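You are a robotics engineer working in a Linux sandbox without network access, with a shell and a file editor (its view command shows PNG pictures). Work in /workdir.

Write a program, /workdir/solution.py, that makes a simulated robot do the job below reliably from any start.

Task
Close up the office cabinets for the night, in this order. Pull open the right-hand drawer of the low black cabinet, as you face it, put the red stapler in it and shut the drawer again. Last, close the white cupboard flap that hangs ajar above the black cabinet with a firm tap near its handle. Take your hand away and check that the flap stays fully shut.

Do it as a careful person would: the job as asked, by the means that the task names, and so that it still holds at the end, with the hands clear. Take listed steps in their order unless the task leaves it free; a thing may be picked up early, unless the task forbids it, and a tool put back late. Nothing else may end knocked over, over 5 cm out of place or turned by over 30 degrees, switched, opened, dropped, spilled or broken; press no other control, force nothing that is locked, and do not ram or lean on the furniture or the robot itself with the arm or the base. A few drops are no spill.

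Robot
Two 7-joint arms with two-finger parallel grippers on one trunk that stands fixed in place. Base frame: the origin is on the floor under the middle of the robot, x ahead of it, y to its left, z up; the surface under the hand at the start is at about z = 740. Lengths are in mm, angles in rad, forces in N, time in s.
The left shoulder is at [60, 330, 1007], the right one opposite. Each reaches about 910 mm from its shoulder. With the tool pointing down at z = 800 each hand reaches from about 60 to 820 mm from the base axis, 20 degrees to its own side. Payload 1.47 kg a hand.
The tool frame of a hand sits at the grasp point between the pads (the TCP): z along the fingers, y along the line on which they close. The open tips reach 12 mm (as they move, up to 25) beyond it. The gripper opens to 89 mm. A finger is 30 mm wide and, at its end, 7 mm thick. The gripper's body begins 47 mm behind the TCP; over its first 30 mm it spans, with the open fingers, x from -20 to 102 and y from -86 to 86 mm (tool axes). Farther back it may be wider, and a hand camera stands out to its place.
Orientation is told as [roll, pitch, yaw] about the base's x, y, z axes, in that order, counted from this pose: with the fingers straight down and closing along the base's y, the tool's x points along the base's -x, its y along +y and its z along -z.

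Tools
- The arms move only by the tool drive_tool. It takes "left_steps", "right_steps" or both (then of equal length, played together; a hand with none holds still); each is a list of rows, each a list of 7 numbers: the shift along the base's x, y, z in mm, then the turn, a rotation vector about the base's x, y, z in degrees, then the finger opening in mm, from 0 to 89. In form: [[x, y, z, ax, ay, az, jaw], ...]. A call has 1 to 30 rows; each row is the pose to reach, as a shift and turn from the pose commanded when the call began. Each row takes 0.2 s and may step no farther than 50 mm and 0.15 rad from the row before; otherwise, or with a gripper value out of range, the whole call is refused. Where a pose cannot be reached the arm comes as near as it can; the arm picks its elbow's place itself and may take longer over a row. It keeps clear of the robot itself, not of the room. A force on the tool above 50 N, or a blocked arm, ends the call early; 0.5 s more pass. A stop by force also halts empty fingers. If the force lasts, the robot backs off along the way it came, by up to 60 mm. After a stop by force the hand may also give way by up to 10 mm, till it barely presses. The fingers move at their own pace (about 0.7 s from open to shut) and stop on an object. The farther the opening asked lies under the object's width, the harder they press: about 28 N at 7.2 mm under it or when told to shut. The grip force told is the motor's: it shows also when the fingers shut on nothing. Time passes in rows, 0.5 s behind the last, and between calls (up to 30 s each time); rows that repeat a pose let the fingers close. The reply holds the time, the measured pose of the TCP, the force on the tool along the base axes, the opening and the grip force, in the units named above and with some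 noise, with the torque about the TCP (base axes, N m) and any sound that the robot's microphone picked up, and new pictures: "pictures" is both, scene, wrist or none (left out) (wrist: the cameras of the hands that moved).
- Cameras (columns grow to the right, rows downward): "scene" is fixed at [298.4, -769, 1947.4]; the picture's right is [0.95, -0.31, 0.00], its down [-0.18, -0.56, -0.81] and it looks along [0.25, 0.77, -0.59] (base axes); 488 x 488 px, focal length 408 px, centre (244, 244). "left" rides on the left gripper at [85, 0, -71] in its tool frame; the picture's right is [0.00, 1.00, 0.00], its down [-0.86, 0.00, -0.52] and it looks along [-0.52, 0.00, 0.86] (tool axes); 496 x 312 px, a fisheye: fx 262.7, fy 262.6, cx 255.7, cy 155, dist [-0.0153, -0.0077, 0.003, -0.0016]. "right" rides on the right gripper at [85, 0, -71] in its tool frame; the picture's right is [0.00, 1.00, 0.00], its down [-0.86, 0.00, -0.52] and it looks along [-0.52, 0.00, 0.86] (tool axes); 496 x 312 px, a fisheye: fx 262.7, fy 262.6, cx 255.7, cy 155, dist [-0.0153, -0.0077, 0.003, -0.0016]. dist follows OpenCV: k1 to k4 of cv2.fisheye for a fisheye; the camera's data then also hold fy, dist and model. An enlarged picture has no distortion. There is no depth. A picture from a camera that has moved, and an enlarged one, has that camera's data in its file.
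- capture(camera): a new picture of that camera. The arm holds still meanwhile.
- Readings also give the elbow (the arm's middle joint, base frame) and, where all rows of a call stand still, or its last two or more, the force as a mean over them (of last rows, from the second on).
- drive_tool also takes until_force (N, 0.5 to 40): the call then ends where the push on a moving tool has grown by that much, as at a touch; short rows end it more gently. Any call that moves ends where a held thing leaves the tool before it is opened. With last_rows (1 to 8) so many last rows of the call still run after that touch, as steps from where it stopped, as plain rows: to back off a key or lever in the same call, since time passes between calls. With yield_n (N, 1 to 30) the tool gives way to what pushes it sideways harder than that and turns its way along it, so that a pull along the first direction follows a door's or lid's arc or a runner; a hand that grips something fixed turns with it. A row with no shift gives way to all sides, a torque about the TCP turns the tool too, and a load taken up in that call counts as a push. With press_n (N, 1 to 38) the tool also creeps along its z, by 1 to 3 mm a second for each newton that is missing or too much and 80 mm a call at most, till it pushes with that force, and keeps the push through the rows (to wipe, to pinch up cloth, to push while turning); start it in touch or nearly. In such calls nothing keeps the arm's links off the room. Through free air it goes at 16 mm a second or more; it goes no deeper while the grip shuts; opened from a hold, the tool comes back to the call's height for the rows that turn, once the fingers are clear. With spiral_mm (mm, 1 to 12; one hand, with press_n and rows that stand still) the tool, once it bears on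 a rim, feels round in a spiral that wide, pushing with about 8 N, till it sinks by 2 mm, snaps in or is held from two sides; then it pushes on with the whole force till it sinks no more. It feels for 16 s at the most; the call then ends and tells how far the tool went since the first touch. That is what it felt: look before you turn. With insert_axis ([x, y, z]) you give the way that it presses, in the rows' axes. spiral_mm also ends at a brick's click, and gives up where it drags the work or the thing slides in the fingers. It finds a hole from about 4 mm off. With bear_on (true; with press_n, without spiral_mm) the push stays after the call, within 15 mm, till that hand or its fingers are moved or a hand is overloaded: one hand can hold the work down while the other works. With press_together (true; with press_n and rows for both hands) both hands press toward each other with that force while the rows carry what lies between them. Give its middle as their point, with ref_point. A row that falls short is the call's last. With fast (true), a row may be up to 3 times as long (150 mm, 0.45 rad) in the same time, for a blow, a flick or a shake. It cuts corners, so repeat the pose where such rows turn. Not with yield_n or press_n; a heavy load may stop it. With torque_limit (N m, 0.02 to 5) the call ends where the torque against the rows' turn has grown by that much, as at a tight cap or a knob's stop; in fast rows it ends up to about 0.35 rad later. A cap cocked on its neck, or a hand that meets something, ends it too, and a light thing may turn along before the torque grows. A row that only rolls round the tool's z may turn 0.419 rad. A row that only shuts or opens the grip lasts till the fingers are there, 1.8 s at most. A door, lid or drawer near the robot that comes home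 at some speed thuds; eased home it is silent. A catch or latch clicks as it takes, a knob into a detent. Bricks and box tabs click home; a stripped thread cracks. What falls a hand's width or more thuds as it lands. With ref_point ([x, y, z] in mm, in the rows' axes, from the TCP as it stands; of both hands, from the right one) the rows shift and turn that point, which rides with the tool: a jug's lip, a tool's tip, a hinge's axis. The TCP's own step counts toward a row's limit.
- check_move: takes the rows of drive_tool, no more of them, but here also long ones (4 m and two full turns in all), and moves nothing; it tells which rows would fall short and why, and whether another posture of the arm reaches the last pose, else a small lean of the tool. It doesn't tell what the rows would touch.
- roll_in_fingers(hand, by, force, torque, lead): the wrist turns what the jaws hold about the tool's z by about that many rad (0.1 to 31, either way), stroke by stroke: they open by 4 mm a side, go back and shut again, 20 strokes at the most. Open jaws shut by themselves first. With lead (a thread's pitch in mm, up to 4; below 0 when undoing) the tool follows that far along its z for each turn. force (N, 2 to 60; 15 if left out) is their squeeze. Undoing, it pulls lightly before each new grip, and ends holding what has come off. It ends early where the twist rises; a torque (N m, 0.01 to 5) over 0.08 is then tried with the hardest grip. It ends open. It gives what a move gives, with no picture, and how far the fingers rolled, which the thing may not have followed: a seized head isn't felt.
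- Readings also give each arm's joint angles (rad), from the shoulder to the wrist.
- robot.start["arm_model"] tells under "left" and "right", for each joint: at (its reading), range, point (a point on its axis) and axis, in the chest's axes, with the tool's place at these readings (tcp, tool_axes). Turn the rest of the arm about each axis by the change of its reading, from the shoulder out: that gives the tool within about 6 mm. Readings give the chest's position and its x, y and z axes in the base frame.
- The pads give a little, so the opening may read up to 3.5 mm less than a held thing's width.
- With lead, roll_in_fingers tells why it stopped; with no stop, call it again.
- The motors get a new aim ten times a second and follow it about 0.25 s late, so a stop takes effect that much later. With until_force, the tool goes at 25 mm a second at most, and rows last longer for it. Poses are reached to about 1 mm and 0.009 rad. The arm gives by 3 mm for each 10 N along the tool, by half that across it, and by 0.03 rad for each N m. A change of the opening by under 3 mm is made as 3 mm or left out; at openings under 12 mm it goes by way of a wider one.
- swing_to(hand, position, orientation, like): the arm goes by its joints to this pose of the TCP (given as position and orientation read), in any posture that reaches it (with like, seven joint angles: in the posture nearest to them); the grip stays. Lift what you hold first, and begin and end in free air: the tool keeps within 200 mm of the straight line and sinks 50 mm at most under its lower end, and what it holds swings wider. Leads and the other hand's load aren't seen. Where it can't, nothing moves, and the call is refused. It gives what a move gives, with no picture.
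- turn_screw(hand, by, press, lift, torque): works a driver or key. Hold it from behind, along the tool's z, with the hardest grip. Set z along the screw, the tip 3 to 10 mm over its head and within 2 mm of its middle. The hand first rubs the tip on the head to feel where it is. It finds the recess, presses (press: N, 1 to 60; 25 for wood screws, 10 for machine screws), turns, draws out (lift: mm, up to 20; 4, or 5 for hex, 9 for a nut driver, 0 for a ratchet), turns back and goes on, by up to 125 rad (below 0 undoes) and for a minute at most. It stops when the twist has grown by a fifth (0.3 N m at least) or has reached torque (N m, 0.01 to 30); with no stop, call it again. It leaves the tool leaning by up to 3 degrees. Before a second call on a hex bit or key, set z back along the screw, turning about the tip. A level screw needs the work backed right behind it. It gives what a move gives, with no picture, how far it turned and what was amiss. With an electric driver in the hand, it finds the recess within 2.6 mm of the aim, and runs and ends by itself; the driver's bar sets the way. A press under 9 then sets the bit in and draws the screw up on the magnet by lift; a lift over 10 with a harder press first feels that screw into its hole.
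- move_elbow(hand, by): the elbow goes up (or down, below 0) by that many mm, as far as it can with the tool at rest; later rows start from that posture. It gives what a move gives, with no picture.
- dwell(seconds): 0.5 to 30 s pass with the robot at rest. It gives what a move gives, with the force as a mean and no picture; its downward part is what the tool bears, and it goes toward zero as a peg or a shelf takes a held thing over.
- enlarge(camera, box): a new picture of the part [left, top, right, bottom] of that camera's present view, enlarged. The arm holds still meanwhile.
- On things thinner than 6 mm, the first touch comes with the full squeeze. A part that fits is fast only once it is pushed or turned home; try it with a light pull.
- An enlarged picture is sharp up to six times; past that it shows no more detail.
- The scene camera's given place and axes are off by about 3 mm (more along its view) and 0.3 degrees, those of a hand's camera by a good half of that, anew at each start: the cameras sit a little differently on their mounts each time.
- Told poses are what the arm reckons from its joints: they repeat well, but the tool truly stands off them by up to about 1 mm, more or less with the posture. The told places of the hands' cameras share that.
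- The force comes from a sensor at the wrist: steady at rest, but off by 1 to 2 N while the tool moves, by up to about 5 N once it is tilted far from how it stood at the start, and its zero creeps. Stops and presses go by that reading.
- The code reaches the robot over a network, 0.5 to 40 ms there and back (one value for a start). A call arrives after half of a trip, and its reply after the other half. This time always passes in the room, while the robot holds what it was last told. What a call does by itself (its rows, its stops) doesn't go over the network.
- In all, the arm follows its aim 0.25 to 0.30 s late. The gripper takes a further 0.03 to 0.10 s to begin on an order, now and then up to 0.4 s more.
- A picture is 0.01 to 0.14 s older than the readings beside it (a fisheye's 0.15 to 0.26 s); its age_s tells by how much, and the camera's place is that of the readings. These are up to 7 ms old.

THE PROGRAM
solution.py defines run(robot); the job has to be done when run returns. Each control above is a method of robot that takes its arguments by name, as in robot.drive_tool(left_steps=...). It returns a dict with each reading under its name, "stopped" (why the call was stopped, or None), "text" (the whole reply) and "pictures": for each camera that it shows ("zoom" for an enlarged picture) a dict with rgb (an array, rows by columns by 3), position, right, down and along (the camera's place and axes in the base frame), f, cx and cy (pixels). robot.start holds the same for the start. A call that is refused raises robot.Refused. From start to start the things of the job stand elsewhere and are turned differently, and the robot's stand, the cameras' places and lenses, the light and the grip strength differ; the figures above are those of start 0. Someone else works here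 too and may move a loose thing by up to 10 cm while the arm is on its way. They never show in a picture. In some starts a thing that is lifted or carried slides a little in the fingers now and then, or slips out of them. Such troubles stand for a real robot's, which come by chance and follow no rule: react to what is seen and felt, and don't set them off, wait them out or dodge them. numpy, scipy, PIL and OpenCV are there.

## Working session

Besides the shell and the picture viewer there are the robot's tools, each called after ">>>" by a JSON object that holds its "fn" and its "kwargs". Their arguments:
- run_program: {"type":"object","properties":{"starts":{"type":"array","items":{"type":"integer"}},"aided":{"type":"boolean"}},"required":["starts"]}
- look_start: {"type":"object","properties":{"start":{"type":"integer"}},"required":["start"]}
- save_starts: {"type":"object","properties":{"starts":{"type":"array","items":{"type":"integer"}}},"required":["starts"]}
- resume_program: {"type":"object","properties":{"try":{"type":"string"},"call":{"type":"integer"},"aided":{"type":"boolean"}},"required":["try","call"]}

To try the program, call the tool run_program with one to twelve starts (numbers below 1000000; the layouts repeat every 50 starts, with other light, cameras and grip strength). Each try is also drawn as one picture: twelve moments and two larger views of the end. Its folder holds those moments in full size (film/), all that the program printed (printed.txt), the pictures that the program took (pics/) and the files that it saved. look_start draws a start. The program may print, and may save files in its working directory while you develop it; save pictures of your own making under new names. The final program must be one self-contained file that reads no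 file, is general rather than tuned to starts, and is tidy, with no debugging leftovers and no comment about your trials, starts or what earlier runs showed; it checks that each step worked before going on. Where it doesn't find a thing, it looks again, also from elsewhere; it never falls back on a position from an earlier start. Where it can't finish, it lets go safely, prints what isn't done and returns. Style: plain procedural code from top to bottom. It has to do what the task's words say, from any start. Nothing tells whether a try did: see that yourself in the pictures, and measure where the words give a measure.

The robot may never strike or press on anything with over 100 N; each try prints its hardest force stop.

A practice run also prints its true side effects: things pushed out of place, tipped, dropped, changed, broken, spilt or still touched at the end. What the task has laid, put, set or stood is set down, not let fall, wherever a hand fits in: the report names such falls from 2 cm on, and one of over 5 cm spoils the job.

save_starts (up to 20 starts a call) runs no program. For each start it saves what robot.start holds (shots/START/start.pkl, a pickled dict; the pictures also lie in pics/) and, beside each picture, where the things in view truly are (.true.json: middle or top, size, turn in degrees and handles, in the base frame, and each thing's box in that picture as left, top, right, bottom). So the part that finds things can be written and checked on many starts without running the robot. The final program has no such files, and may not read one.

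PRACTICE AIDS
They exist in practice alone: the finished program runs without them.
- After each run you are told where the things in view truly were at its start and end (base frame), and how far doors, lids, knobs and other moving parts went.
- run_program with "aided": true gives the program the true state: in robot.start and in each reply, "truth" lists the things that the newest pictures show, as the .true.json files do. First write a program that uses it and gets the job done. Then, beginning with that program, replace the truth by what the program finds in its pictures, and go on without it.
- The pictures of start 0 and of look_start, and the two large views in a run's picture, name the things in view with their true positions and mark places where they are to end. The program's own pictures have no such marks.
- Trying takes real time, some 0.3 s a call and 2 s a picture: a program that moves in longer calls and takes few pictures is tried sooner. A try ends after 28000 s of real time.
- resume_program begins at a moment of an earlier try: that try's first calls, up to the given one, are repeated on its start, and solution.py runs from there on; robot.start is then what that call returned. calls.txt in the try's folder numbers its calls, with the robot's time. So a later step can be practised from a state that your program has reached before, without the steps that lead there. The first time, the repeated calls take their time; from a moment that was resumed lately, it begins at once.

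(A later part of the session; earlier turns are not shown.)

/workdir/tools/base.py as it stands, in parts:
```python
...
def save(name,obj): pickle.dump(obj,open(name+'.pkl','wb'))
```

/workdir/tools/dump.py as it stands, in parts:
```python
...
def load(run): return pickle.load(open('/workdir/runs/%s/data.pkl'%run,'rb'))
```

>>> {"fn": "run_program", "kwargs": {"starts": [30,31,32,33,34,35,36,37,38,39]}}

```text
start 30: the program ran to its end; ended at 145 s after 86 calls; force stops 0; side effects: none; picture: runs/029_start30/film.png
truly, at the start (base frame, mm): right base drawer middle [899.0, 138.0, 841.0], slid to 0.0 (shut 0.0, open 374.0); stapler middle [884.0, 57.0, 971.0], turned -165.0 degrees; right cupboard flap middle [722.0, 250.0, 1580.0], turned to 20.0 degrees (shut 0.0, open 85.0); price list middle [580.0, 339.0, 959.0], turned 39.0 degrees; service log middle [318.0, 601.0, 961.0], turned 45.0 degrees; colour meter middle [477.0, -432.0, 855.0], turned -105.0 degrees
truly, at the end (base frame, mm): right base drawer middle [899.0, 138.0, 841.0], slid to 0.0 (shut 0.0, open 374.0); right cupboard flap middle [773.0, 300.0, 1571.0], turned to 0.0 degrees (shut 0.0, open 85.0)
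truly, parts that move: right base drawer slides from 0 (shut) to 374 (open) mm: 0 at the start, 0 to 297.4 on the way, 0 at the end; right cupboard flap turns from 0 (shut) to 85 (open) degrees: 20 at the start, 0 to 20 on the way, 0 at the end; hole punch lever turns from 0 (shut) to 16 (open) degrees: -0 at the start, -0 to -0 on the way, -0 at the end; stapler arm turns from 0 (shut) to 9 (open) degrees: -0 at the start, -0 to 0.3 on the way, -0 at the end; middle base drawer slides from 0 (shut) to 374 (open) mm: 0 at the start, 0 to 0 on the way, 0 at the end; right base door turns from 0 (shut) to 100 (open) degrees: 0 at the start, 0 to 0 on the way, 0 at the end
Done: the stapler is in the shut drawer, and the flap stays shut.

start 31: the program ran to its end; ended at 146 s after 88 calls; force stops 0; side effects: none; picture: runs/029_start31/film.png
truly, at the start (base frame, mm): right base drawer middle [438.0, 684.0, 841.0], slid to 0.0 (shut 0.0, open 374.0); stapler middle [457.0, 623.0, 971.0], turned 82.0 degrees; right cupboard flap middle [234.0, 638.0, 1580.0], turned to 20.0 degrees (shut 0.0, open 85.0); hole punch lever middle [274.0, 630.0, 1013.0], turned to -0.0 degrees (shut 0.0, open 16.0); stapler arm middle [457.0, 624.0, 996.0], turned to -0.0 degrees (shut 0.0, open 9.0); hole punch middle [270.0, 640.0, 974.0], turned 20.0 degrees; sealed deionised water bottle middle [630.0, 630.0, 1110.0], turned -30.0 degrees
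truly, at the end (base frame, mm): right base drawer middle [438.0, 684.0, 841.0], slid to 0.0 (shut 0.0, open 374.0); right cupboard flap middle [234.0, 709.0, 1571.0], turned to -0.0 degrees (shut 0.0, open 85.0)
truly, parts that move: right base drawer slides from 0 (shut) to 374 (open) mm: 0 at the start, 0 to 297.6 on the way, 0 at the end; right cupboard flap turns from 0 (shut) to 85 (open) degrees: 20 at the start, -0 to 20 on the way, -0 at the end; hole punch lever turns from 0 (shut) to 16 (open) degrees: -0 at the start, -0 to -0 on the way, -0 at the end; stapler arm turns from 0 (shut) to 9 (open) degrees: -0 at the start, -0 to -0 on the way, -0 at the end; middle base drawer slides from 0 (shut) to 374 (open) mm: 0 at the start, 0 to 0 on the way, 0 at the end; right base door turns from 0 (shut) to 100 (open) degrees: 0 at the start, 0 to 0 on the way, 0 at the end
Done: the stapler is in the shut drawer, and the flap stays shut.

start 32: the program ran to its end; ended at 209 s after 144 calls; force stops 0; side effects: none; picture: runs/029_start32/film.png
truly, at the start (base frame, mm): right base drawer middle [899.0, 138.0, 841.0], slid to 0.0 (shut 0.0, open 374.0); stapler middle [894.0, 60.0, 971.0], turned 134.0 degrees; right cupboard flap middle [722.0, 250.0, 1580.0], turned to 20.0 degrees (shut 0.0, open 85.0); price list middle [580.0, 339.0, 959.0], turned 39.0 degrees; service log middle [318.0, 601.0, 961.0], turned 45.0 degrees; colour meter middle [477.0, -432.0, 855.0], turned -105.0 degrees
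truly, at the end (base frame, mm): right base drawer middle [899.0, 138.0, 841.0], slid to 0.0 (shut 0.0, open 374.0); right cupboard flap middle [773.0, 300.0, 1571.0], turned to 0.0 degrees (shut 0.0, open 85.0)
truly, parts that move: right base drawer slides from 0 (shut) to 374 (open) mm: 0 at the start, 0 to 294.9 on the way, 0 at the end; right cupboard flap turns from 0 (shut) to 85 (open) degrees: 20 at the start, 0 to 20 on the way, 0 at the end; hole punch lever turns from 0 (shut) to 16 (open) degrees: -0 at the start, -0 to -0 on the way, -0 at the end; stapler arm turns from 0 (shut) to 9 (open) degrees: -0 at the start, -0 to 3 on the way, -0 at the end; middle base drawer slides from 0 (shut) to 374 (open) mm: 0 at the start, 0 to 0 on the way, 0 at the end; right base door turns from 0 (shut) to 100 (open) degrees: 0 at the start, 0 to 0 on the way, 0 at the end
Done: the stapler is in the shut drawer, and the flap stays shut.

start 33: the program ran to its end; ended at 141 s after 83 calls; force stops 0; side effects: none; picture: runs/029_start33/film.png
truly, at the start (base frame, mm): right base drawer middle [438.0, 734.0, 841.0], slid to 0.0 (shut 0.0, open 374.0); stapler middle [474.0, 644.0, 971.0], turned 75.0 degrees; right cupboard flap middle [234.0, 688.0, 1580.0], turned to 20.0 degrees (shut 0.0, open 85.0); hole punch lever middle [274.0, 680.0, 1013.0], turned to -0.0 degrees (shut 0.0, open 16.0); stapler arm middle [474.0, 645.0, 996.0], turned to -0.0 degrees (shut 0.0, open 9.0)
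truly, at the end (base frame, mm): right base drawer middle [438.0, 733.0, 841.0], slid to 0.2 (shut 0.0, open 374.0); right cupboard flap middle [234.0, 759.0, 1571.0], turned to 0.0 degrees (shut 0.0, open 85.0)
truly, parts that move: right base drawer slides from 0 (shut) to 374 (open) mm: 0 at the start, 0 to 298.9 on the way, 0.2 at the end; right cupboard flap turns from 0 (shut) to 85 (open) degrees: 20 at the start, 0 to 20 on the way, 0 at the end; hole punch lever turns from 0 (shut) to 16 (open) degrees: -0 at the start, -0 to -0 on the way, -0 at the end; stapler arm turns from 0 (shut) to 9 (open) degrees: -0 at the start, -0 to -0 on the way, -0 at the end; middle base drawer slides from 0 (shut) to 374 (open) mm: 0 at the start, 0 to 0 on the way, 0 at the end; right base door turns from 0 (shut) to 100 (open) degrees: 0 at the start, 0 to 0 on the way, 0 at the end
Done: the stapler is in the shut drawer, and the flap stays shut.

start 34: the program ran to its end; ended at 193 s after 125 calls; force stops 1, the hardest at 50 N; side effects: none; picture: runs/029_start34/film.png
truly, at the start (base frame, mm): right base drawer middle [864.0, 174.0, 841.0], slid to 0.0 (shut 0.0, open 374.0); stapler middle [926.0, 144.0, 971.0], turned -120.0 degrees; right cupboard flap middle [687.0, 285.0, 1580.0], turned to 20.0 degrees (shut 0.0, open 85.0); price list middle [544.0, 375.0, 959.0], turned 39.0 degrees; colour meter middle [442.0, -397.0, 855.0], turned -105.0 degrees; service log middle [283.0, 636.0, 961.0], turned 45.0 degrees; hole punch lever middle [710.0, 252.0, 1013.0], turned to -0.0 degrees (shut 0.0, open 16.0)
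truly, at the end (base frame, mm): right base drawer middle [864.0, 174.0, 841.0], slid to 0.0 (shut 0.0, open 374.0); right cupboard flap middle [737.0, 336.0, 1571.0], turned to 0.0 degrees (shut 0.0, open 85.0); mains cable spool middle [417.0, -785.0, 925.0], turned -135.0 degrees
truly, parts that move: right base drawer slides from 0 (shut) to 374 (open) mm: 0 at the start, 0 to 297.1 on the way, 0 at the end; right cupboard flap turns from 0 (shut) to 85 (open) degrees: 20 at the start, 0 to 20 on the way, 0 at the end; hole punch lever turns from 0 (shut) to 16 (open) degrees: -0 at the start, -0 to -0 on the way, -0 at the end; stapler arm turns from 0 (shut) to 9 (open) degrees: -0 at the start, -0 to 1.3 on the way, -0 at the end; middle base drawer slides from 0 (shut) to 374 (open) mm: 0 at the start, 0 to 0 on the way, 0 at the end; right base door turns from 0 (shut) to 100 (open) degrees: 0 at the start, 0 to 0 on the way, 0 at the end
Done: the stapler is in the shut drawer, and the flap stays shut.

start 35: the program ran to its end; ended at 116 s after 62 calls; force stops 0; side effects: none; picture: runs/029_start35/film.png
truly, at the start (base frame, mm): right base drawer middle [828.0, 138.0, 841.0], slid to 0.0 (shut 0.0, open 374.0); stapler middle [739.0, 32.0, 971.0], turned -23.0 degrees; right cupboard flap middle [652.0, 250.0, 1580.0], turned to 20.0 degrees (shut 0.0, open 85.0); price list middle [509.0, 339.0, 959.0], turned 39.0 degrees; service log middle [247.0, 601.0, 961.0], turned 45.0 degrees; colour meter middle [407.0, -432.0, 855.0], turned -105.0 degrees; grants binder middle [594.0, 608.0, 1112.0], turned -45.0 degrees; leases binder middle [547.0, 655.0, 1112.0], turned -45.0 degrees; hole punch lever middle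 [674.0, 217.0, 1013.0], turned to -0.0 degrees (shut 0.0, open 16.0); travel binder middle [501.0, 701.0, 1112.0], turned -45.0 degrees; middle base drawer middle [516.0, 451.0, 841.0], slid to 0.0 (shut 0.0, open 374.0)
truly, at the end (base frame, mm): right base drawer middle [828.0, 138.0, 841.0], slid to -0.0 (shut 0.0, open 374.0); right cupboard flap middle [702.0, 300.0, 1571.0], turned to 0.0 degrees (shut 0.0, open 85.0); colour meter middle [407.0, -432.0, 855.0], turned -105.0 degrees; mains cable spool middle [382.0, -820.0, 925.0], turned -135.0 degrees
truly, parts that move: right base drawer slides from 0 (shut) to 374 (open) mm: 0 at the start, 0 to 297 on the way, -0 at the end; right cupboard flap turns from 0 (shut) to 85 (open) degrees: 20 at the start, 0 to 20 on the way, 0 at the end; hole punch lever turns from 0 (shut) to 16 (open) degrees: -0 at the start, -0 to -0 on the way, -0 at the end; middle base drawer slides from 0 (shut) to 374 (open) mm: 0 at the start, 0 to 0 on the way, 0 at the end; stapler arm turns from 0 (shut) to 9 (open) degrees: -0 at the start, -0 to -0 on the way, -0 at the end; right base door turns from 0 (shut) to 100 (open) degrees: 0 at the start, 0 to 0 on the way, 0 at the end
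Done: the stapler is in the shut drawer, and the flap stays shut.

start 36: the program ran to its end; ended at 117 s after 63 calls; force stops 0; side effects: none; picture: runs/029_start36/film.png
truly, at the start (base frame, mm): right base drawer middle [438.0, 734.0, 841.0], slid to 0.0 (shut 0.0, open 374.0); stapler middle [467.0, 713.0, 971.0], turned 32.0 degrees; right cupboard flap middle [234.0, 688.0, 1580.0], turned to 20.0 degrees (shut 0.0, open 85.0); hole punch lever middle [274.0, 680.0, 1013.0], turned to -0.0 degrees (shut 0.0, open 16.0)
truly, at the end (base frame, mm): right base drawer middle [438.0, 734.0, 841.0], slid to -0.0 (shut 0.0, open 374.0); right cupboard flap middle [234.0, 759.0, 1571.0], turned to -0.0 degrees (shut 0.0, open 85.0)
truly, parts that move: right base drawer slides from 0 (shut) to 374 (open) mm: 0 at the start, 0 to 298.9 on the way, -0 at the end; right cupboard flap turns from 0 (shut) to 85 (open) degrees: 20 at the start, -0 to 20 on the way, -0 at the end; hole punch lever turns from 0 (shut) to 16 (open) degrees: -0 at the start, -0 to -0 on the way, -0 at the end; stapler arm turns from 0 (shut) to 9 (open) degrees: -0 at the start, -0 to -0 on the way, -0 at the end; middle base drawer slides from 0 (shut) to 374 (open) mm: 0 at the start, 0 to 0 on the way, 0 at the end; right base door turns from 0 (shut) to 100 (open) degrees: 0 at the start, 0 to 0 on the way, 0 at the end
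Done: the stapler is in the shut drawer, and the flap stays shut.

start 37: the program ran to its end; ended at 146 s after 86 calls; force stops 0; side effects: none; picture: runs/029_start37/film.png
truly, at the start (base frame, mm): right base drawer middle [899.0, 138.0, 841.0], slid to 0.0 (shut 0.0, open 374.0); stapler middle [858.0, 26.0, 971.0], turned -125.0 degrees; right cupboard flap middle [722.0, 250.0, 1580.0], turned to 20.0 degrees (shut 0.0, open 85.0); price list middle [580.0, 339.0, 959.0], turned 39.0 degrees; service log middle [318.0, 601.0, 961.0], turned 45.0 degrees; colour meter middle [477.0, -432.0, 855.0], turned -105.0 degrees
truly, at the end (base frame, mm): right base drawer middle [899.0, 138.0, 841.0], slid to -0.0 (shut 0.0, open 374.0); right cupboard flap middle [773.0, 300.0, 1571.0], turned to -0.0 degrees (shut 0.0, open 85.0)
truly, parts that move: right base drawer slides from 0 (shut) to 374 (open) mm: 0 at the start, 0 to 295.6 on the way, -0 at the end; right cupboard flap turns from 0 (shut) to 85 (open) degrees: 20 at the start, -0 to 20 on the way, -0 at the end; stapler arm turns from 0 (shut) to 9 (open) degrees: -0 at the start, -0 to 0.5 on the way, -0 at the end; hole punch lever turns from 0 (shut) to 16 (open) degrees: -0 at the start, -0 to -0 on the way, -0 at the end; middle base drawer slides from 0 (shut) to 374 (open) mm: 0 at the start, 0 to 0 on the way, 0 at the end; right base door turns from 0 (shut) to 100 (open) degrees: 0 at the start, 0 to 0 on the way, 0 at the end
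Done: the stapler is in the shut drawer, and the flap stays shut.

start 38: the program ran to its end; ended at 140 s after 86 calls; force stops 0; side effects: none; picture: runs/029_start38/film.png
truly, at the start (base frame, mm): right base drawer middle [864.0, 174.0, 841.0], slid to 0.0 (shut 0.0, open 374.0); stapler middle [892.0, 104.0, 971.0], turned 50.0 degrees; right cupboard flap middle [687.0, 285.0, 1580.0], turned to 20.0 degrees (shut 0.0, open 85.0); price list middle [544.0, 375.0, 959.0], turned 39.0 degrees; colour meter middle [442.0, -397.0, 855.0], turned -105.0 degrees; service log middle [283.0, 636.0, 961.0], turned 45.0 degrees; hole punch lever middle [710.0, 252.0, 1013.0], turned to -0.0 degrees (shut 0.0, open 16.0)
truly, at the end (base frame, mm): right base drawer middle [864.0, 174.0, 841.0], slid to -0.0 (shut 0.0, open 374.0); right cupboard flap middle [737.0, 336.0, 1571.0], turned to 0.0 degrees (shut 0.0, open 85.0); mains cable spool middle [417.0, -785.0, 925.0], turned -135.0 degrees
truly, parts that move: right base drawer slides from 0 (shut) to 374 (open) mm: 0 at the start, 0 to 297 on the way, -0 at the end; right cupboard flap turns from 0 (shut) to 85 (open) degrees: 20 at the start, 0 to 20 on the way, 0 at the end; hole punch lever turns from 0 (shut) to 16 (open) degrees: -0 at the start, -0 to -0 on the way, -0 at the end; stapler arm turns from 0 (shut) to 9 (open) degrees: -0 at the start, -0 to -0 on the way, -0 at the end; middle base drawer slides from 0 (shut) to 374 (open) mm: 0 at the start, 0 to 0 on the way, 0 at the end; right base door turns from 0 (shut) to 100 (open) degrees: 0 at the start, 0 to 0 on the way, 0 at the end
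Done: the stapler is in the shut drawer, and the flap stays shut.

start 39: the program ran to its end; ended at 151 s after 92 calls; force stops 0; side effects: none; picture: runs/029_start39/film.png
truly, at the start (base frame, mm): right base drawer middle [899.0, 138.0, 841.0], slid to 0.0 (shut 0.0, open 374.0); stapler middle [915.0, 81.0, 971.0], turned 151.0 degrees; right cupboard flap middle [722.0, 250.0, 1580.0], turned to 20.0 degrees (shut 0.0, open 85.0); price list middle [580.0, 339.0, 959.0], turned 39.0 degrees; service log middle [318.0, 601.0, 961.0], turned 45.0 degrees; colour meter middle [477.0, -432.0, 855.0], turned -105.0 degrees
truly, at the end (base frame, mm): right base drawer middle [899.0, 138.0, 841.0], slid to 0.0 (shut 0.0, open 374.0); right cupboard flap middle [773.0, 300.0, 1571.0], turned to 0.0 degrees (shut 0.0, open 85.0)
truly, parts that move: right base drawer slides from 0 (shut) to 374 (open) mm: 0 at the start, 0 to 295.9 on the way, 0 at the end; right cupboard flap turns from 0 (shut) to 85 (open) degrees: 20 at the start, 0 to 20 on the way, 0 at the end; hole punch lever turns from 0 (shut) to 16 (open) degrees: -0 at the start, -0 to -0 on the way, -0 at the end; stapler arm turns from 0 (shut) to 9 (open) degrees: -0 at the start, -0 to 1 on the way, -0 at the end; middle base drawer slides from 0 (shut) to 374 (open) mm: 0 at the start, 0 to 0 on the way, 0 at the end; right base door turns from 0 (shut) to 100 (open) degrees: 0 at the start, 0 to 0 on the way, 0 at the end
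Done: the stapler is in the shut drawer, and the flap stays shut.
```

```bash
cd /workdir && cat > tools/ends.py <<'E'
import sys,glob,json,os
import numpy as np
from PIL import Image,ImageDraw
# last pictures of each run: the look into the drawer, and the last look at the flap
dirs=sorted(glob.glob('/workdir/runs/%s_start*'%sys.argv[1]))
W,H=372,234
out=Image.new('RGB',(W*4,H*((len(dirs)+1)//2)))
for i,d in enumerate(dirs):
    fs=sorted(glob.glob(d+'/pics/*_left.png'))
    zs=[json.load(open(f[:-3]+'json'))['position'][2] for f in fs]
    low=[f for f,z in zip(fs[1:],zs[1:]) if z<1400]
    def red(f):
        a=np.array(Image.open(f).convert('RGB')).astype(int)
        return ((a[...,0]-a[...,1])>0.3*(a.max(2)+12))[150:].sum()
    pick=low[-2]
    for j,f in enumerate((pick,fs[-1])):
        a=np.array(Image.open(f).convert('RGB').resize((W,H))).astype(float)
        im=Image.fromarray((255*(a/255)**0.65).astype('uint8'))
        ImageDraw.Draw(im).text((4,4),os.path.basename(d)+' '+os.path.basename(f),fill=(255,255,0))
        out.paste(im,(W*(2*(i%2)+j),H*(i//2)))
    print(os.path.basename(d),len(fs),[int(z) for z in zs])
out.save('/workdir/tmp/ends.png')
E
python3 tools/ends.py 029
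```

```text
029_start30 19 [1299, 1298, 1298, 1299, 1179, 1138, 1113, 1113, 1126, 1298, 1189, 1135, 1100, 1101, 1112, 1299, 1298, 1574, 1574]
029_start31 19 [1299, 1298, 1298, 1298, 1177, 1120, 1078, 1078, 1298, 1177, 1120, 1078, 1078, 1089, 1299, 1298, 1574, 1575, 1574]
029_start32 34 [1300, 1298, 1298, 1297, 1177, 1132, 1104, 1104, 1116, 1298, 1183, 1130, 1183, 1208, 1155, 1114, 1115, 1126, 1298, 1196, 1144, 1104, 1104, 1115, 1298, 1182, 1128, 1088, 1088, 1101, 1297, 1298, 1575, 1575]
029_start33 18 [1299, 1298, 1298, 1297, 1177, 1120, 1077, 1078, 1299, 1176, 1120, 1077, 1077, 1089, 1298, 1298, 1574, 1573]
029_start34 29 [1299, 1298, 1298, 1298, 1144, 1102, 1077, 1078, 1090, 1298, 1183, 1128, 1182, 1297, 1190, 1142, 1112, 1112, 1123, 1298, 1182, 1128, 1089, 1089, 1100, 1298, 1298, 1574, 1573]
029_start35 13 [1299, 1298, 1299, 1299, 1177, 1120, 1077, 1077, 1089, 1298, 1298, 1575, 1574]
029_start36 13 [1299, 1298, 1298, 1298, 1182, 1128, 1088, 1089, 1101, 1298, 1297, 1574, 1574]
029_start37 19 [1299, 1298, 1298, 1298, 1162, 1118, 1090, 1090, 1102, 1298, 1188, 1135, 1099, 1100, 1111, 1298, 1299, 1574, 1573]
029_start38 19 [1299, 1298, 1298, 1298, 1155, 1108, 1078, 1078, 1089, 1297, 1184, 1128, 1087, 1087, 1099, 1299, 1299, 1575, 1574]
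029_start39 20 [1299, 1298, 1298, 1298, 1173, 1131, 1107, 1107, 1119, 1297, 1182, 1128, 1089, 1089, 1101, 1298, 1297, 1574, 1574, 1575]
```

View /workdir/tmp/ends.png

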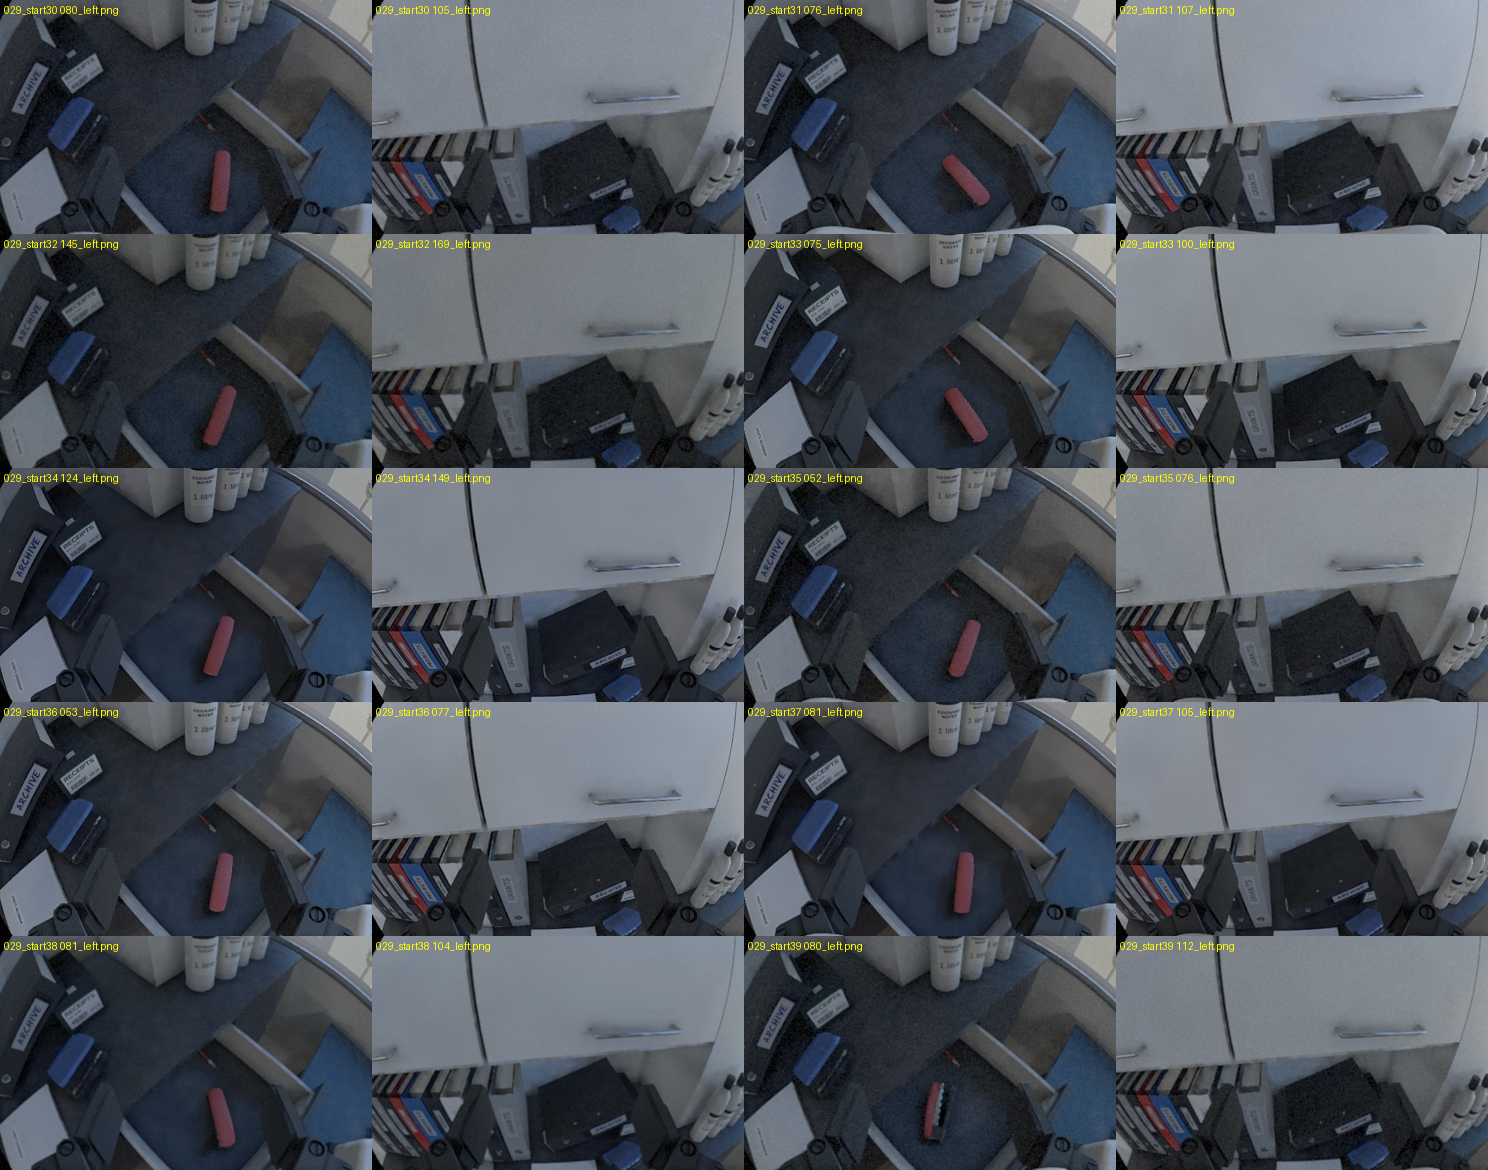

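```bash
cd /workdir && cat > tools/strip.py <<'E'
import sys,glob,os
import numpy as np
from PIL import Image,ImageDraw
d=sys.argv[1]; a0,a1=int(sys.argv[2]),int(sys.argv[3])
fs=sorted(glob.glob('/workdir/runs/%s/pics/*_left.png'%d))[a0:a1]
W,H=248,156; n=6
out=Image.new('RGB',(W*n,H*((len(fs)+n-1)//n)))
for i,f in enumerate(fs):
    a=np.array(Image.open(f).convert('RGB').resize((W,H))).astype(float)
    im=Image.fromarray((255*(a/255)**0.65).astype('uint8'))
    ImageDraw.Draw(im).text((4,4),d[4:]+' '+os.path.basename(f)[:3],fill=(255,255,0))
    out.paste(im,(W*(i%n),H*(i//n)))
out.save(sys.argv[4])
E
python3 tools/strip.py 029_start31 3 15 tmp/a.png; python3 tools/strip.py 029_start33 3 15 tmp/b.png; python3 tools/strip.py 029_start39 3 16 tmp/c.png
python3 - <<'E'
from PIL import Image
ims=[Image.open(f'/workdir/tmp/{n}.png') for n in 'abc']
out=Image.new('RGB',(ims[0].width,sum(i.height for i in ims)));y=0
for i in ims: out.paste(i,(0,y)); y+=i.height
out.save('/workdir/tmp/abc.png')
E
sed -n 55,72p runs/029_start39/calls.txt; echo; sed -n 22,36p runs/029_start31/calls.txt; ls runs/029_start39 runs/029_start39/film
```

```text
55 86.3 s dwell
56 86.3 s capture
57 87.2 s drive_tool
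58 88.2 s dwell
59 88.2 s capture
60 91.1 s drive_tool
61 92.9 s drive_tool
62 94.3 s drive_tool
63 96.1 s drive_tool
64 96.8 s drive_tool
65 97.8 s dwell
66 97.8 s capture
67 101.1 s drive_tool
68 103.6 s drive_tool
69 104.9 s drive_tool
70 117.8 s drive_tool
71 119.6 s drive_tool
72 121.5 s drive_tool

22 47.1 s drive_tool
23 48.1 s dwell
24 48.1 s capture
25 51.0 s drive_tool
26 52.0 s dwell
27 52.0 s capture
28 54.6 s drive_tool
29 55.6 s dwell
30 55.6 s capture
31 57.2 s drive_tool
32 58.2 s dwell
33 58.2 s capture
34 59.2 s drive_tool
35 60.8 s drive_tool
36 62.1 s drive_tool
runs/029_start39:
calls.txt
film
film.png
pics
printed.txt
solution.py

runs/029_start39/film:
00_0s.png
01_9s.png
02_31s.png
03_43s.png
04_53s.png
05_65s.png
06_75s.png
07_86s.png
08_101s.png
09_125s.png
10_140s.png
11_151s.png
```

View /workdir/tmp/abc.png

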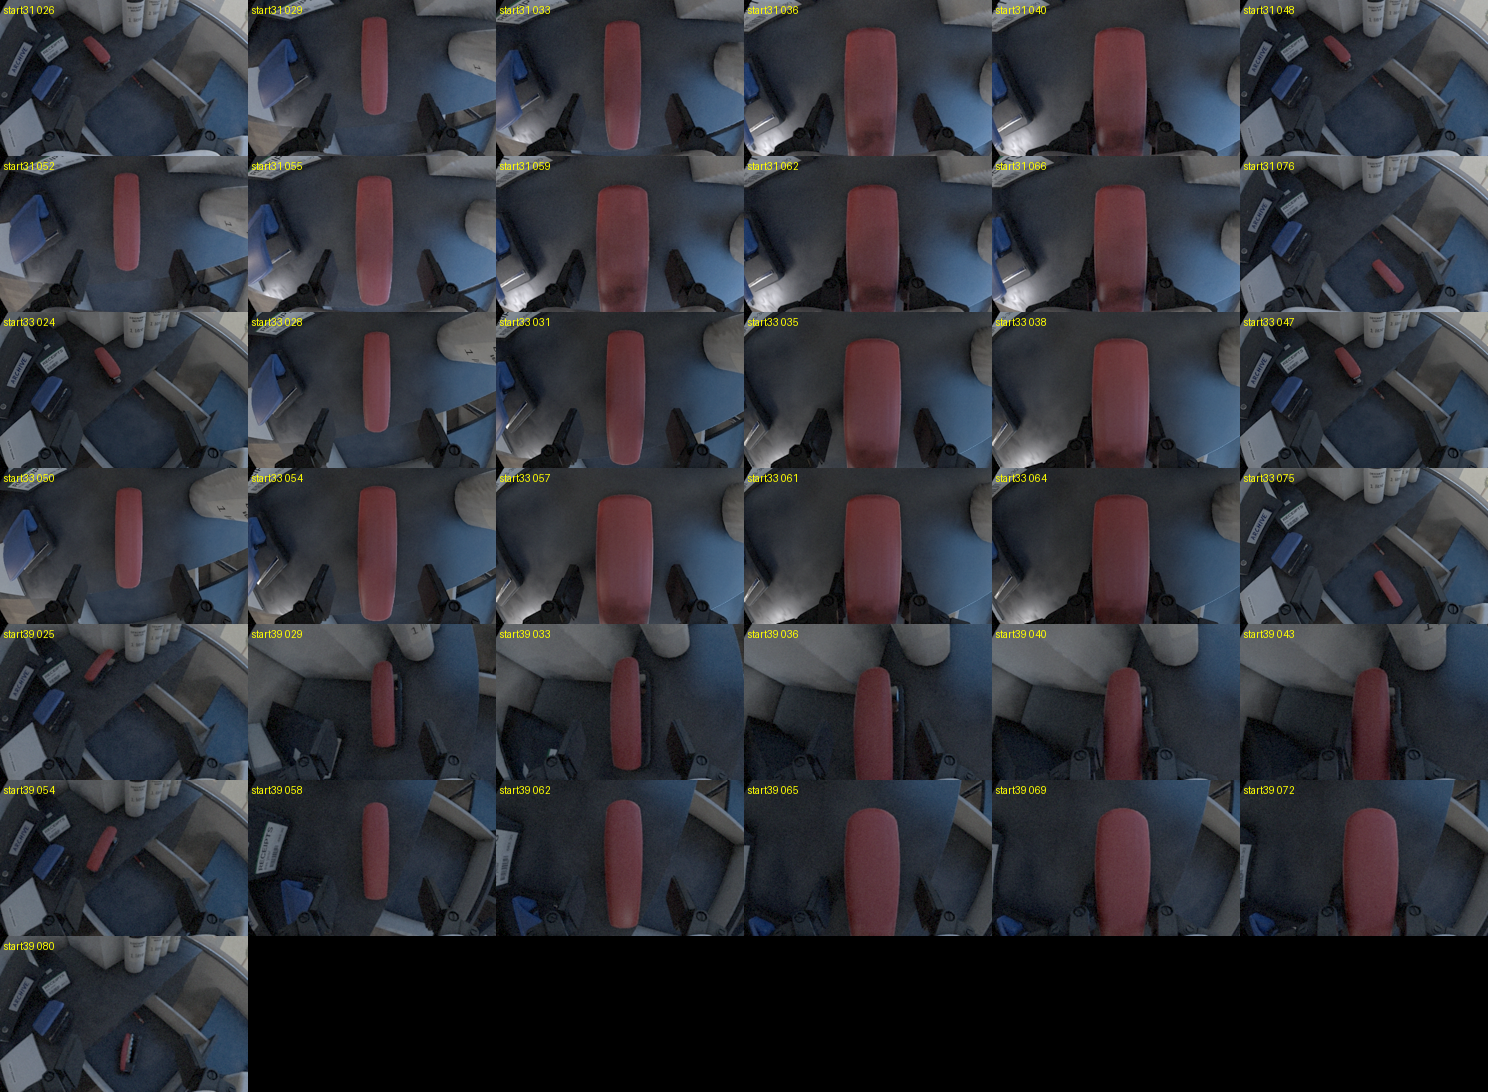

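```bash
cd /workdir && cat > solution.py <<'E'
def run(robot):
    s = robot.start
    print(s["text"][:900])
    print("STOPPED:", s.get("stopped"))
E
grep -n "" runs/029_start33/calls.txt | sed -n 31,38p; python3 tools/strip.py 029_start32 3 31 tmp/a.png; python3 tools/strip.py 029_start34 3 26 tmp/b.png
python3 - <<'E'
from PIL import Image
ims=[Image.open(f'/workdir/tmp/{n}.png') for n in 'ab']
out=Image.new('RGB',(ims[0].width,sum(i.height for i in ims)));y=0
for i in ims: out.paste(i,(0,y)); y+=i.height
out.save('/workdir/tmp/abc.png')
E
```

```text
31:31 57.3 s dwell
32:32 57.3 s capture
33:33 58.3 s drive_tool
34:34 59.9 s drive_tool
35:35 61.2 s drive_tool
36:36 63.2 s drive_tool
37:37 64.0 s drive_tool
38:38 65.0 s dwell
```

>>> {"fn": "resume_program", "kwargs": {"try": "029_start39", "call": 60}}

```text
start 39: the program ran to its end; ended at 91 s after 0 calls; force stops 0; side effects: none; picture: runs/030_start39/film.png
truly, at the start (base frame, mm): right base drawer middle [899.0, 138.0, 841.0], slid to 0.0 (shut 0.0, open 374.0); stapler middle [915.0, 81.0, 971.0], turned 151.0 degrees; right cupboard flap middle [722.0, 250.0, 1580.0], turned to 20.0 degrees (shut 0.0, open 85.0); price list middle [580.0, 339.0, 959.0], turned 39.0 degrees; service log middle [318.0, 601.0, 961.0], turned 45.0 degrees; colour meter middle [477.0, -432.0, 855.0], turned -105.0 degrees
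truly, at the end (base frame, mm): right base drawer middle [690.0, -71.0, 841.0], slid to 295.9 (shut 0.0, open 374.0); stapler middle [695.0, -33.0, 831.0], turned 166.0 degrees; inside of the right base drawer top [735.0, -25.0, 812.0], turned -45.0 degrees; right cupboard flap middle [722.0, 250.0, 1580.0], turned to 20.0 degrees (shut 0.0, open 85.0); stapler arm middle [700.0, -8.0, 830.0], turned to -0.0 degrees (shut 0.0, open 9.0); pencil middle [892.0, -24.0, 816.0], turned 38.0 degrees; hole punch lever middle [745.0, 217.0, 1013.0], turned to -0.0 degrees (shut 0.0, open 16.0); hole punch middle [750.0, 226.0, 974.0], turned -25.0 degrees; sealed deionised water bottle middle [997.0, -35.0, 1110.0], turned -75.0 degrees; colour meter middle [477.0, -432.0, 855.0], turned -105.0 degrees; sealed deionised water bottle middle [1047.0, -102.0, 1110.0], turned -65.0 degrees; price list middle [580.0, 339.0, 959.0], turned 39.0 degrees
truly, parts that move: right base drawer slides from 0 (shut) to 374 (open) mm: 0 at the start, 0 to 295.9 on the way, 295.9 at the end; right cupboard flap turns from 0 (shut) to 85 (open) degrees: 20 at the start, 20 to 20 on the way, 20 at the end; hole punch lever turns from 0 (shut) to 16 (open) degrees: -0 at the start, -0 to -0 on the way, -0 at the end; stapler arm turns from 0 (shut) to 9 (open) degrees: -0 at the start, -0 to 1 on the way, -0 at the end; middle base drawer slides from 0 (shut) to 374 (open) mm: 0 at the start, 0 to 0 on the way, 0 at the end; right base door turns from 0 (shut) to 100 (open) degrees: 0 at the start, 0 to 0 on the way, 0 at the end
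t: 91.1
left_position: [678.7, -84.3, 913.6]
left_orientation: [-0.007, 0.49, 2.765]
left_force: [0.1, -0.3, 0.0]
left_torque: [0.04, 0.02, 0.01]
left_grip_width: 0.0
left_gripper_force: 18.7
left_joint angles: [0.764, 0.705, -0.206, 1.391, 0.009, 0.581, 0.257]
left_elbow: [233.1, 179.1, 1197.1]
right_position: [231.1, -534.3, 1229.7]
right_orientation: [-0.002, 0.0, -0.873]
right_force: [0.0, -0.1, -0.3]
right_torque: [0.02, 0.0, 0.01]
right_grip_width: 88.9
right_gripper_force: 0.0
right_joint angles: [0.695, -0.916, -0.567, 1.688, -0.562, 2.208, -2.3]
right_elbow: [-80.1, -483.0, 1219.8]
left joints allow a turn about the tool's z of: [3.665, -3.316]
chest position: [-0.0, 0.1, 1006.9]
chest axes: [[1.0, 0.0, 0.0001], [0.0, 1.0, 0.0], [-0.0001, 0.0, 1.0]]
heard: thud, thud
stopped in row 12 (left hand): the held thing left the tool; the commanded pose is now the measured one
STOPPED: stopped in row 12 (left hand): the held thing left the tool; the commanded pose is now the measured one
```

>>> {"fn": "resume_program", "kwargs": {"try": "029_start31", "call": 34}}

```text
start 31: the program ran to its end; ended at 59 s after 0 calls; force stops 0; side effects: stapler is still touched; stapler arm is still touched; picture: runs/031_start31/film.png
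truly, at the start (base frame, mm): right base drawer middle [438.0, 684.0, 841.0], slid to 0.0 (shut 0.0, open 374.0); stapler middle [457.0, 623.0, 971.0], turned 82.0 degrees; right cupboard flap middle [234.0, 638.0, 1580.0], turned to 20.0 degrees (shut 0.0, open 85.0); hole punch lever middle [274.0, 630.0, 1013.0], turned to -0.0 degrees (shut 0.0, open 16.0); stapler arm middle [457.0, 624.0, 996.0], turned to -0.0 degrees (shut 0.0, open 9.0); hole punch middle [270.0, 640.0, 974.0], turned 20.0 degrees; sealed deionised water bottle middle [630.0, 630.0, 1110.0], turned -30.0 degrees
truly, at the end (base frame, mm): right base drawer middle [438.0, 386.0, 841.0], slid to 297.6 (shut 0.0, open 374.0); stapler middle [458.0, 623.0, 971.0], turned 83.0 degrees; inside of the right base drawer top [438.0, 450.0, 812.0], turned 0.0 degrees; right cupboard flap middle [234.0, 638.0, 1580.0], turned to 20.0 degrees (shut 0.0, open 85.0); stapler arm middle [458.0, 625.0, 996.0], turned to -0.0 degrees (shut 0.0, open 9.0); hole punch lever middle [274.0, 630.0, 1013.0], turned to -0.0 degrees (shut 0.0, open 16.0); hole punch middle [270.0, 640.0, 974.0], turned 20.0 degrees; sealed deionised water bottle middle [630.0, 630.0, 1110.0], turned -30.0 degrees; pencil middle [548.0, 562.0, 816.0], turned 83.0 degrees; receipts box middle [353.0, 870.0, 1006.0], turned 0.0 degrees; sealed deionised water bottle middle [712.0, 618.0, 1110.0], turned -20.0 degrees; sealed deionised water bottle middle [794.0, 630.0, 1110.0], turned -10.0 degrees; archive binder middle [185.0, 870.0, 1049.0], turned 0.0 degrees; price list middle [70.0, 600.0, 959.0], turned 84.0 degrees; sealed deionised water bottle middle [876.0, 618.0, 1110.0], turned 0.0 degrees
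truly, parts that move: right base drawer slides from 0 (shut) to 374 (open) mm: 0 at the start, 0 to 297.6 on the way, 297.6 at the end; right cupboard flap turns from 0 (shut) to 85 (open) degrees: 20 at the start, 20 to 20 on the way, 20 at the end; hole punch lever turns from 0 (shut) to 16 (open) degrees: -0 at the start, -0 to -0 on the way, -0 at the end; stapler arm turns from 0 (shut) to 9 (open) degrees: -0 at the start, -0 to -0 on the way, -0 at the end; middle base drawer slides from 0 (shut) to 374 (open) mm: 0 at the start, 0 to 0 on the way, 0 at the end; right base door turns from 0 (shut) to 100 (open) degrees: 0 at the start, 0 to 0 on the way, 0 at the end
t: 59.2
left_position: [459.3, 625.1, 985.4]
left_orientation: [-0.024, 0.314, -1.711]
left_force: [-0.6, 0.5, 0.5]
left_torque: [-0.16, -0.04, -0.01]
left_grip_width: 38.0
left_gripper_force: 28.5
left_joint angles: [0.044, -0.058, -0.572, 2.103, -0.365, 0.939, 1.101]
left_elbow: [87.8, 356.9, 1302.0]
right_position: [230.9, -534.7, 1229.7]
right_orientation: [0.002, 0.002, -0.871]
right_force: [-0.2, 0.5, 0.0]
right_torque: [-0.08, -0.02, 0.0]
right_grip_width: 88.8
right_gripper_force: 0.0
right_joint angles: [0.63, -0.887, -0.571, 1.693, -0.532, 2.178, -2.349]
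right_elbow: [-84.1, -470.0, 1225.8]
left joints allow a turn about the tool's z of: [4.189, -1.92]
chest position: [0.1, 0.1, 1007.0]
chest axes: [[1.0, 0.0, 0.0], [0.0, 1.0, 0.0], [0.0, 0.0, 1.0]]
stopped in row 1 (left hand): the force on the tool changed by as much as was asked; the commanded pose now lies on the row's line
STOPPED: stopped in row 1 (left hand): the force on the tool changed by as much as was asked; the commanded pose now lies on the row's line, as far along as the tool got
```

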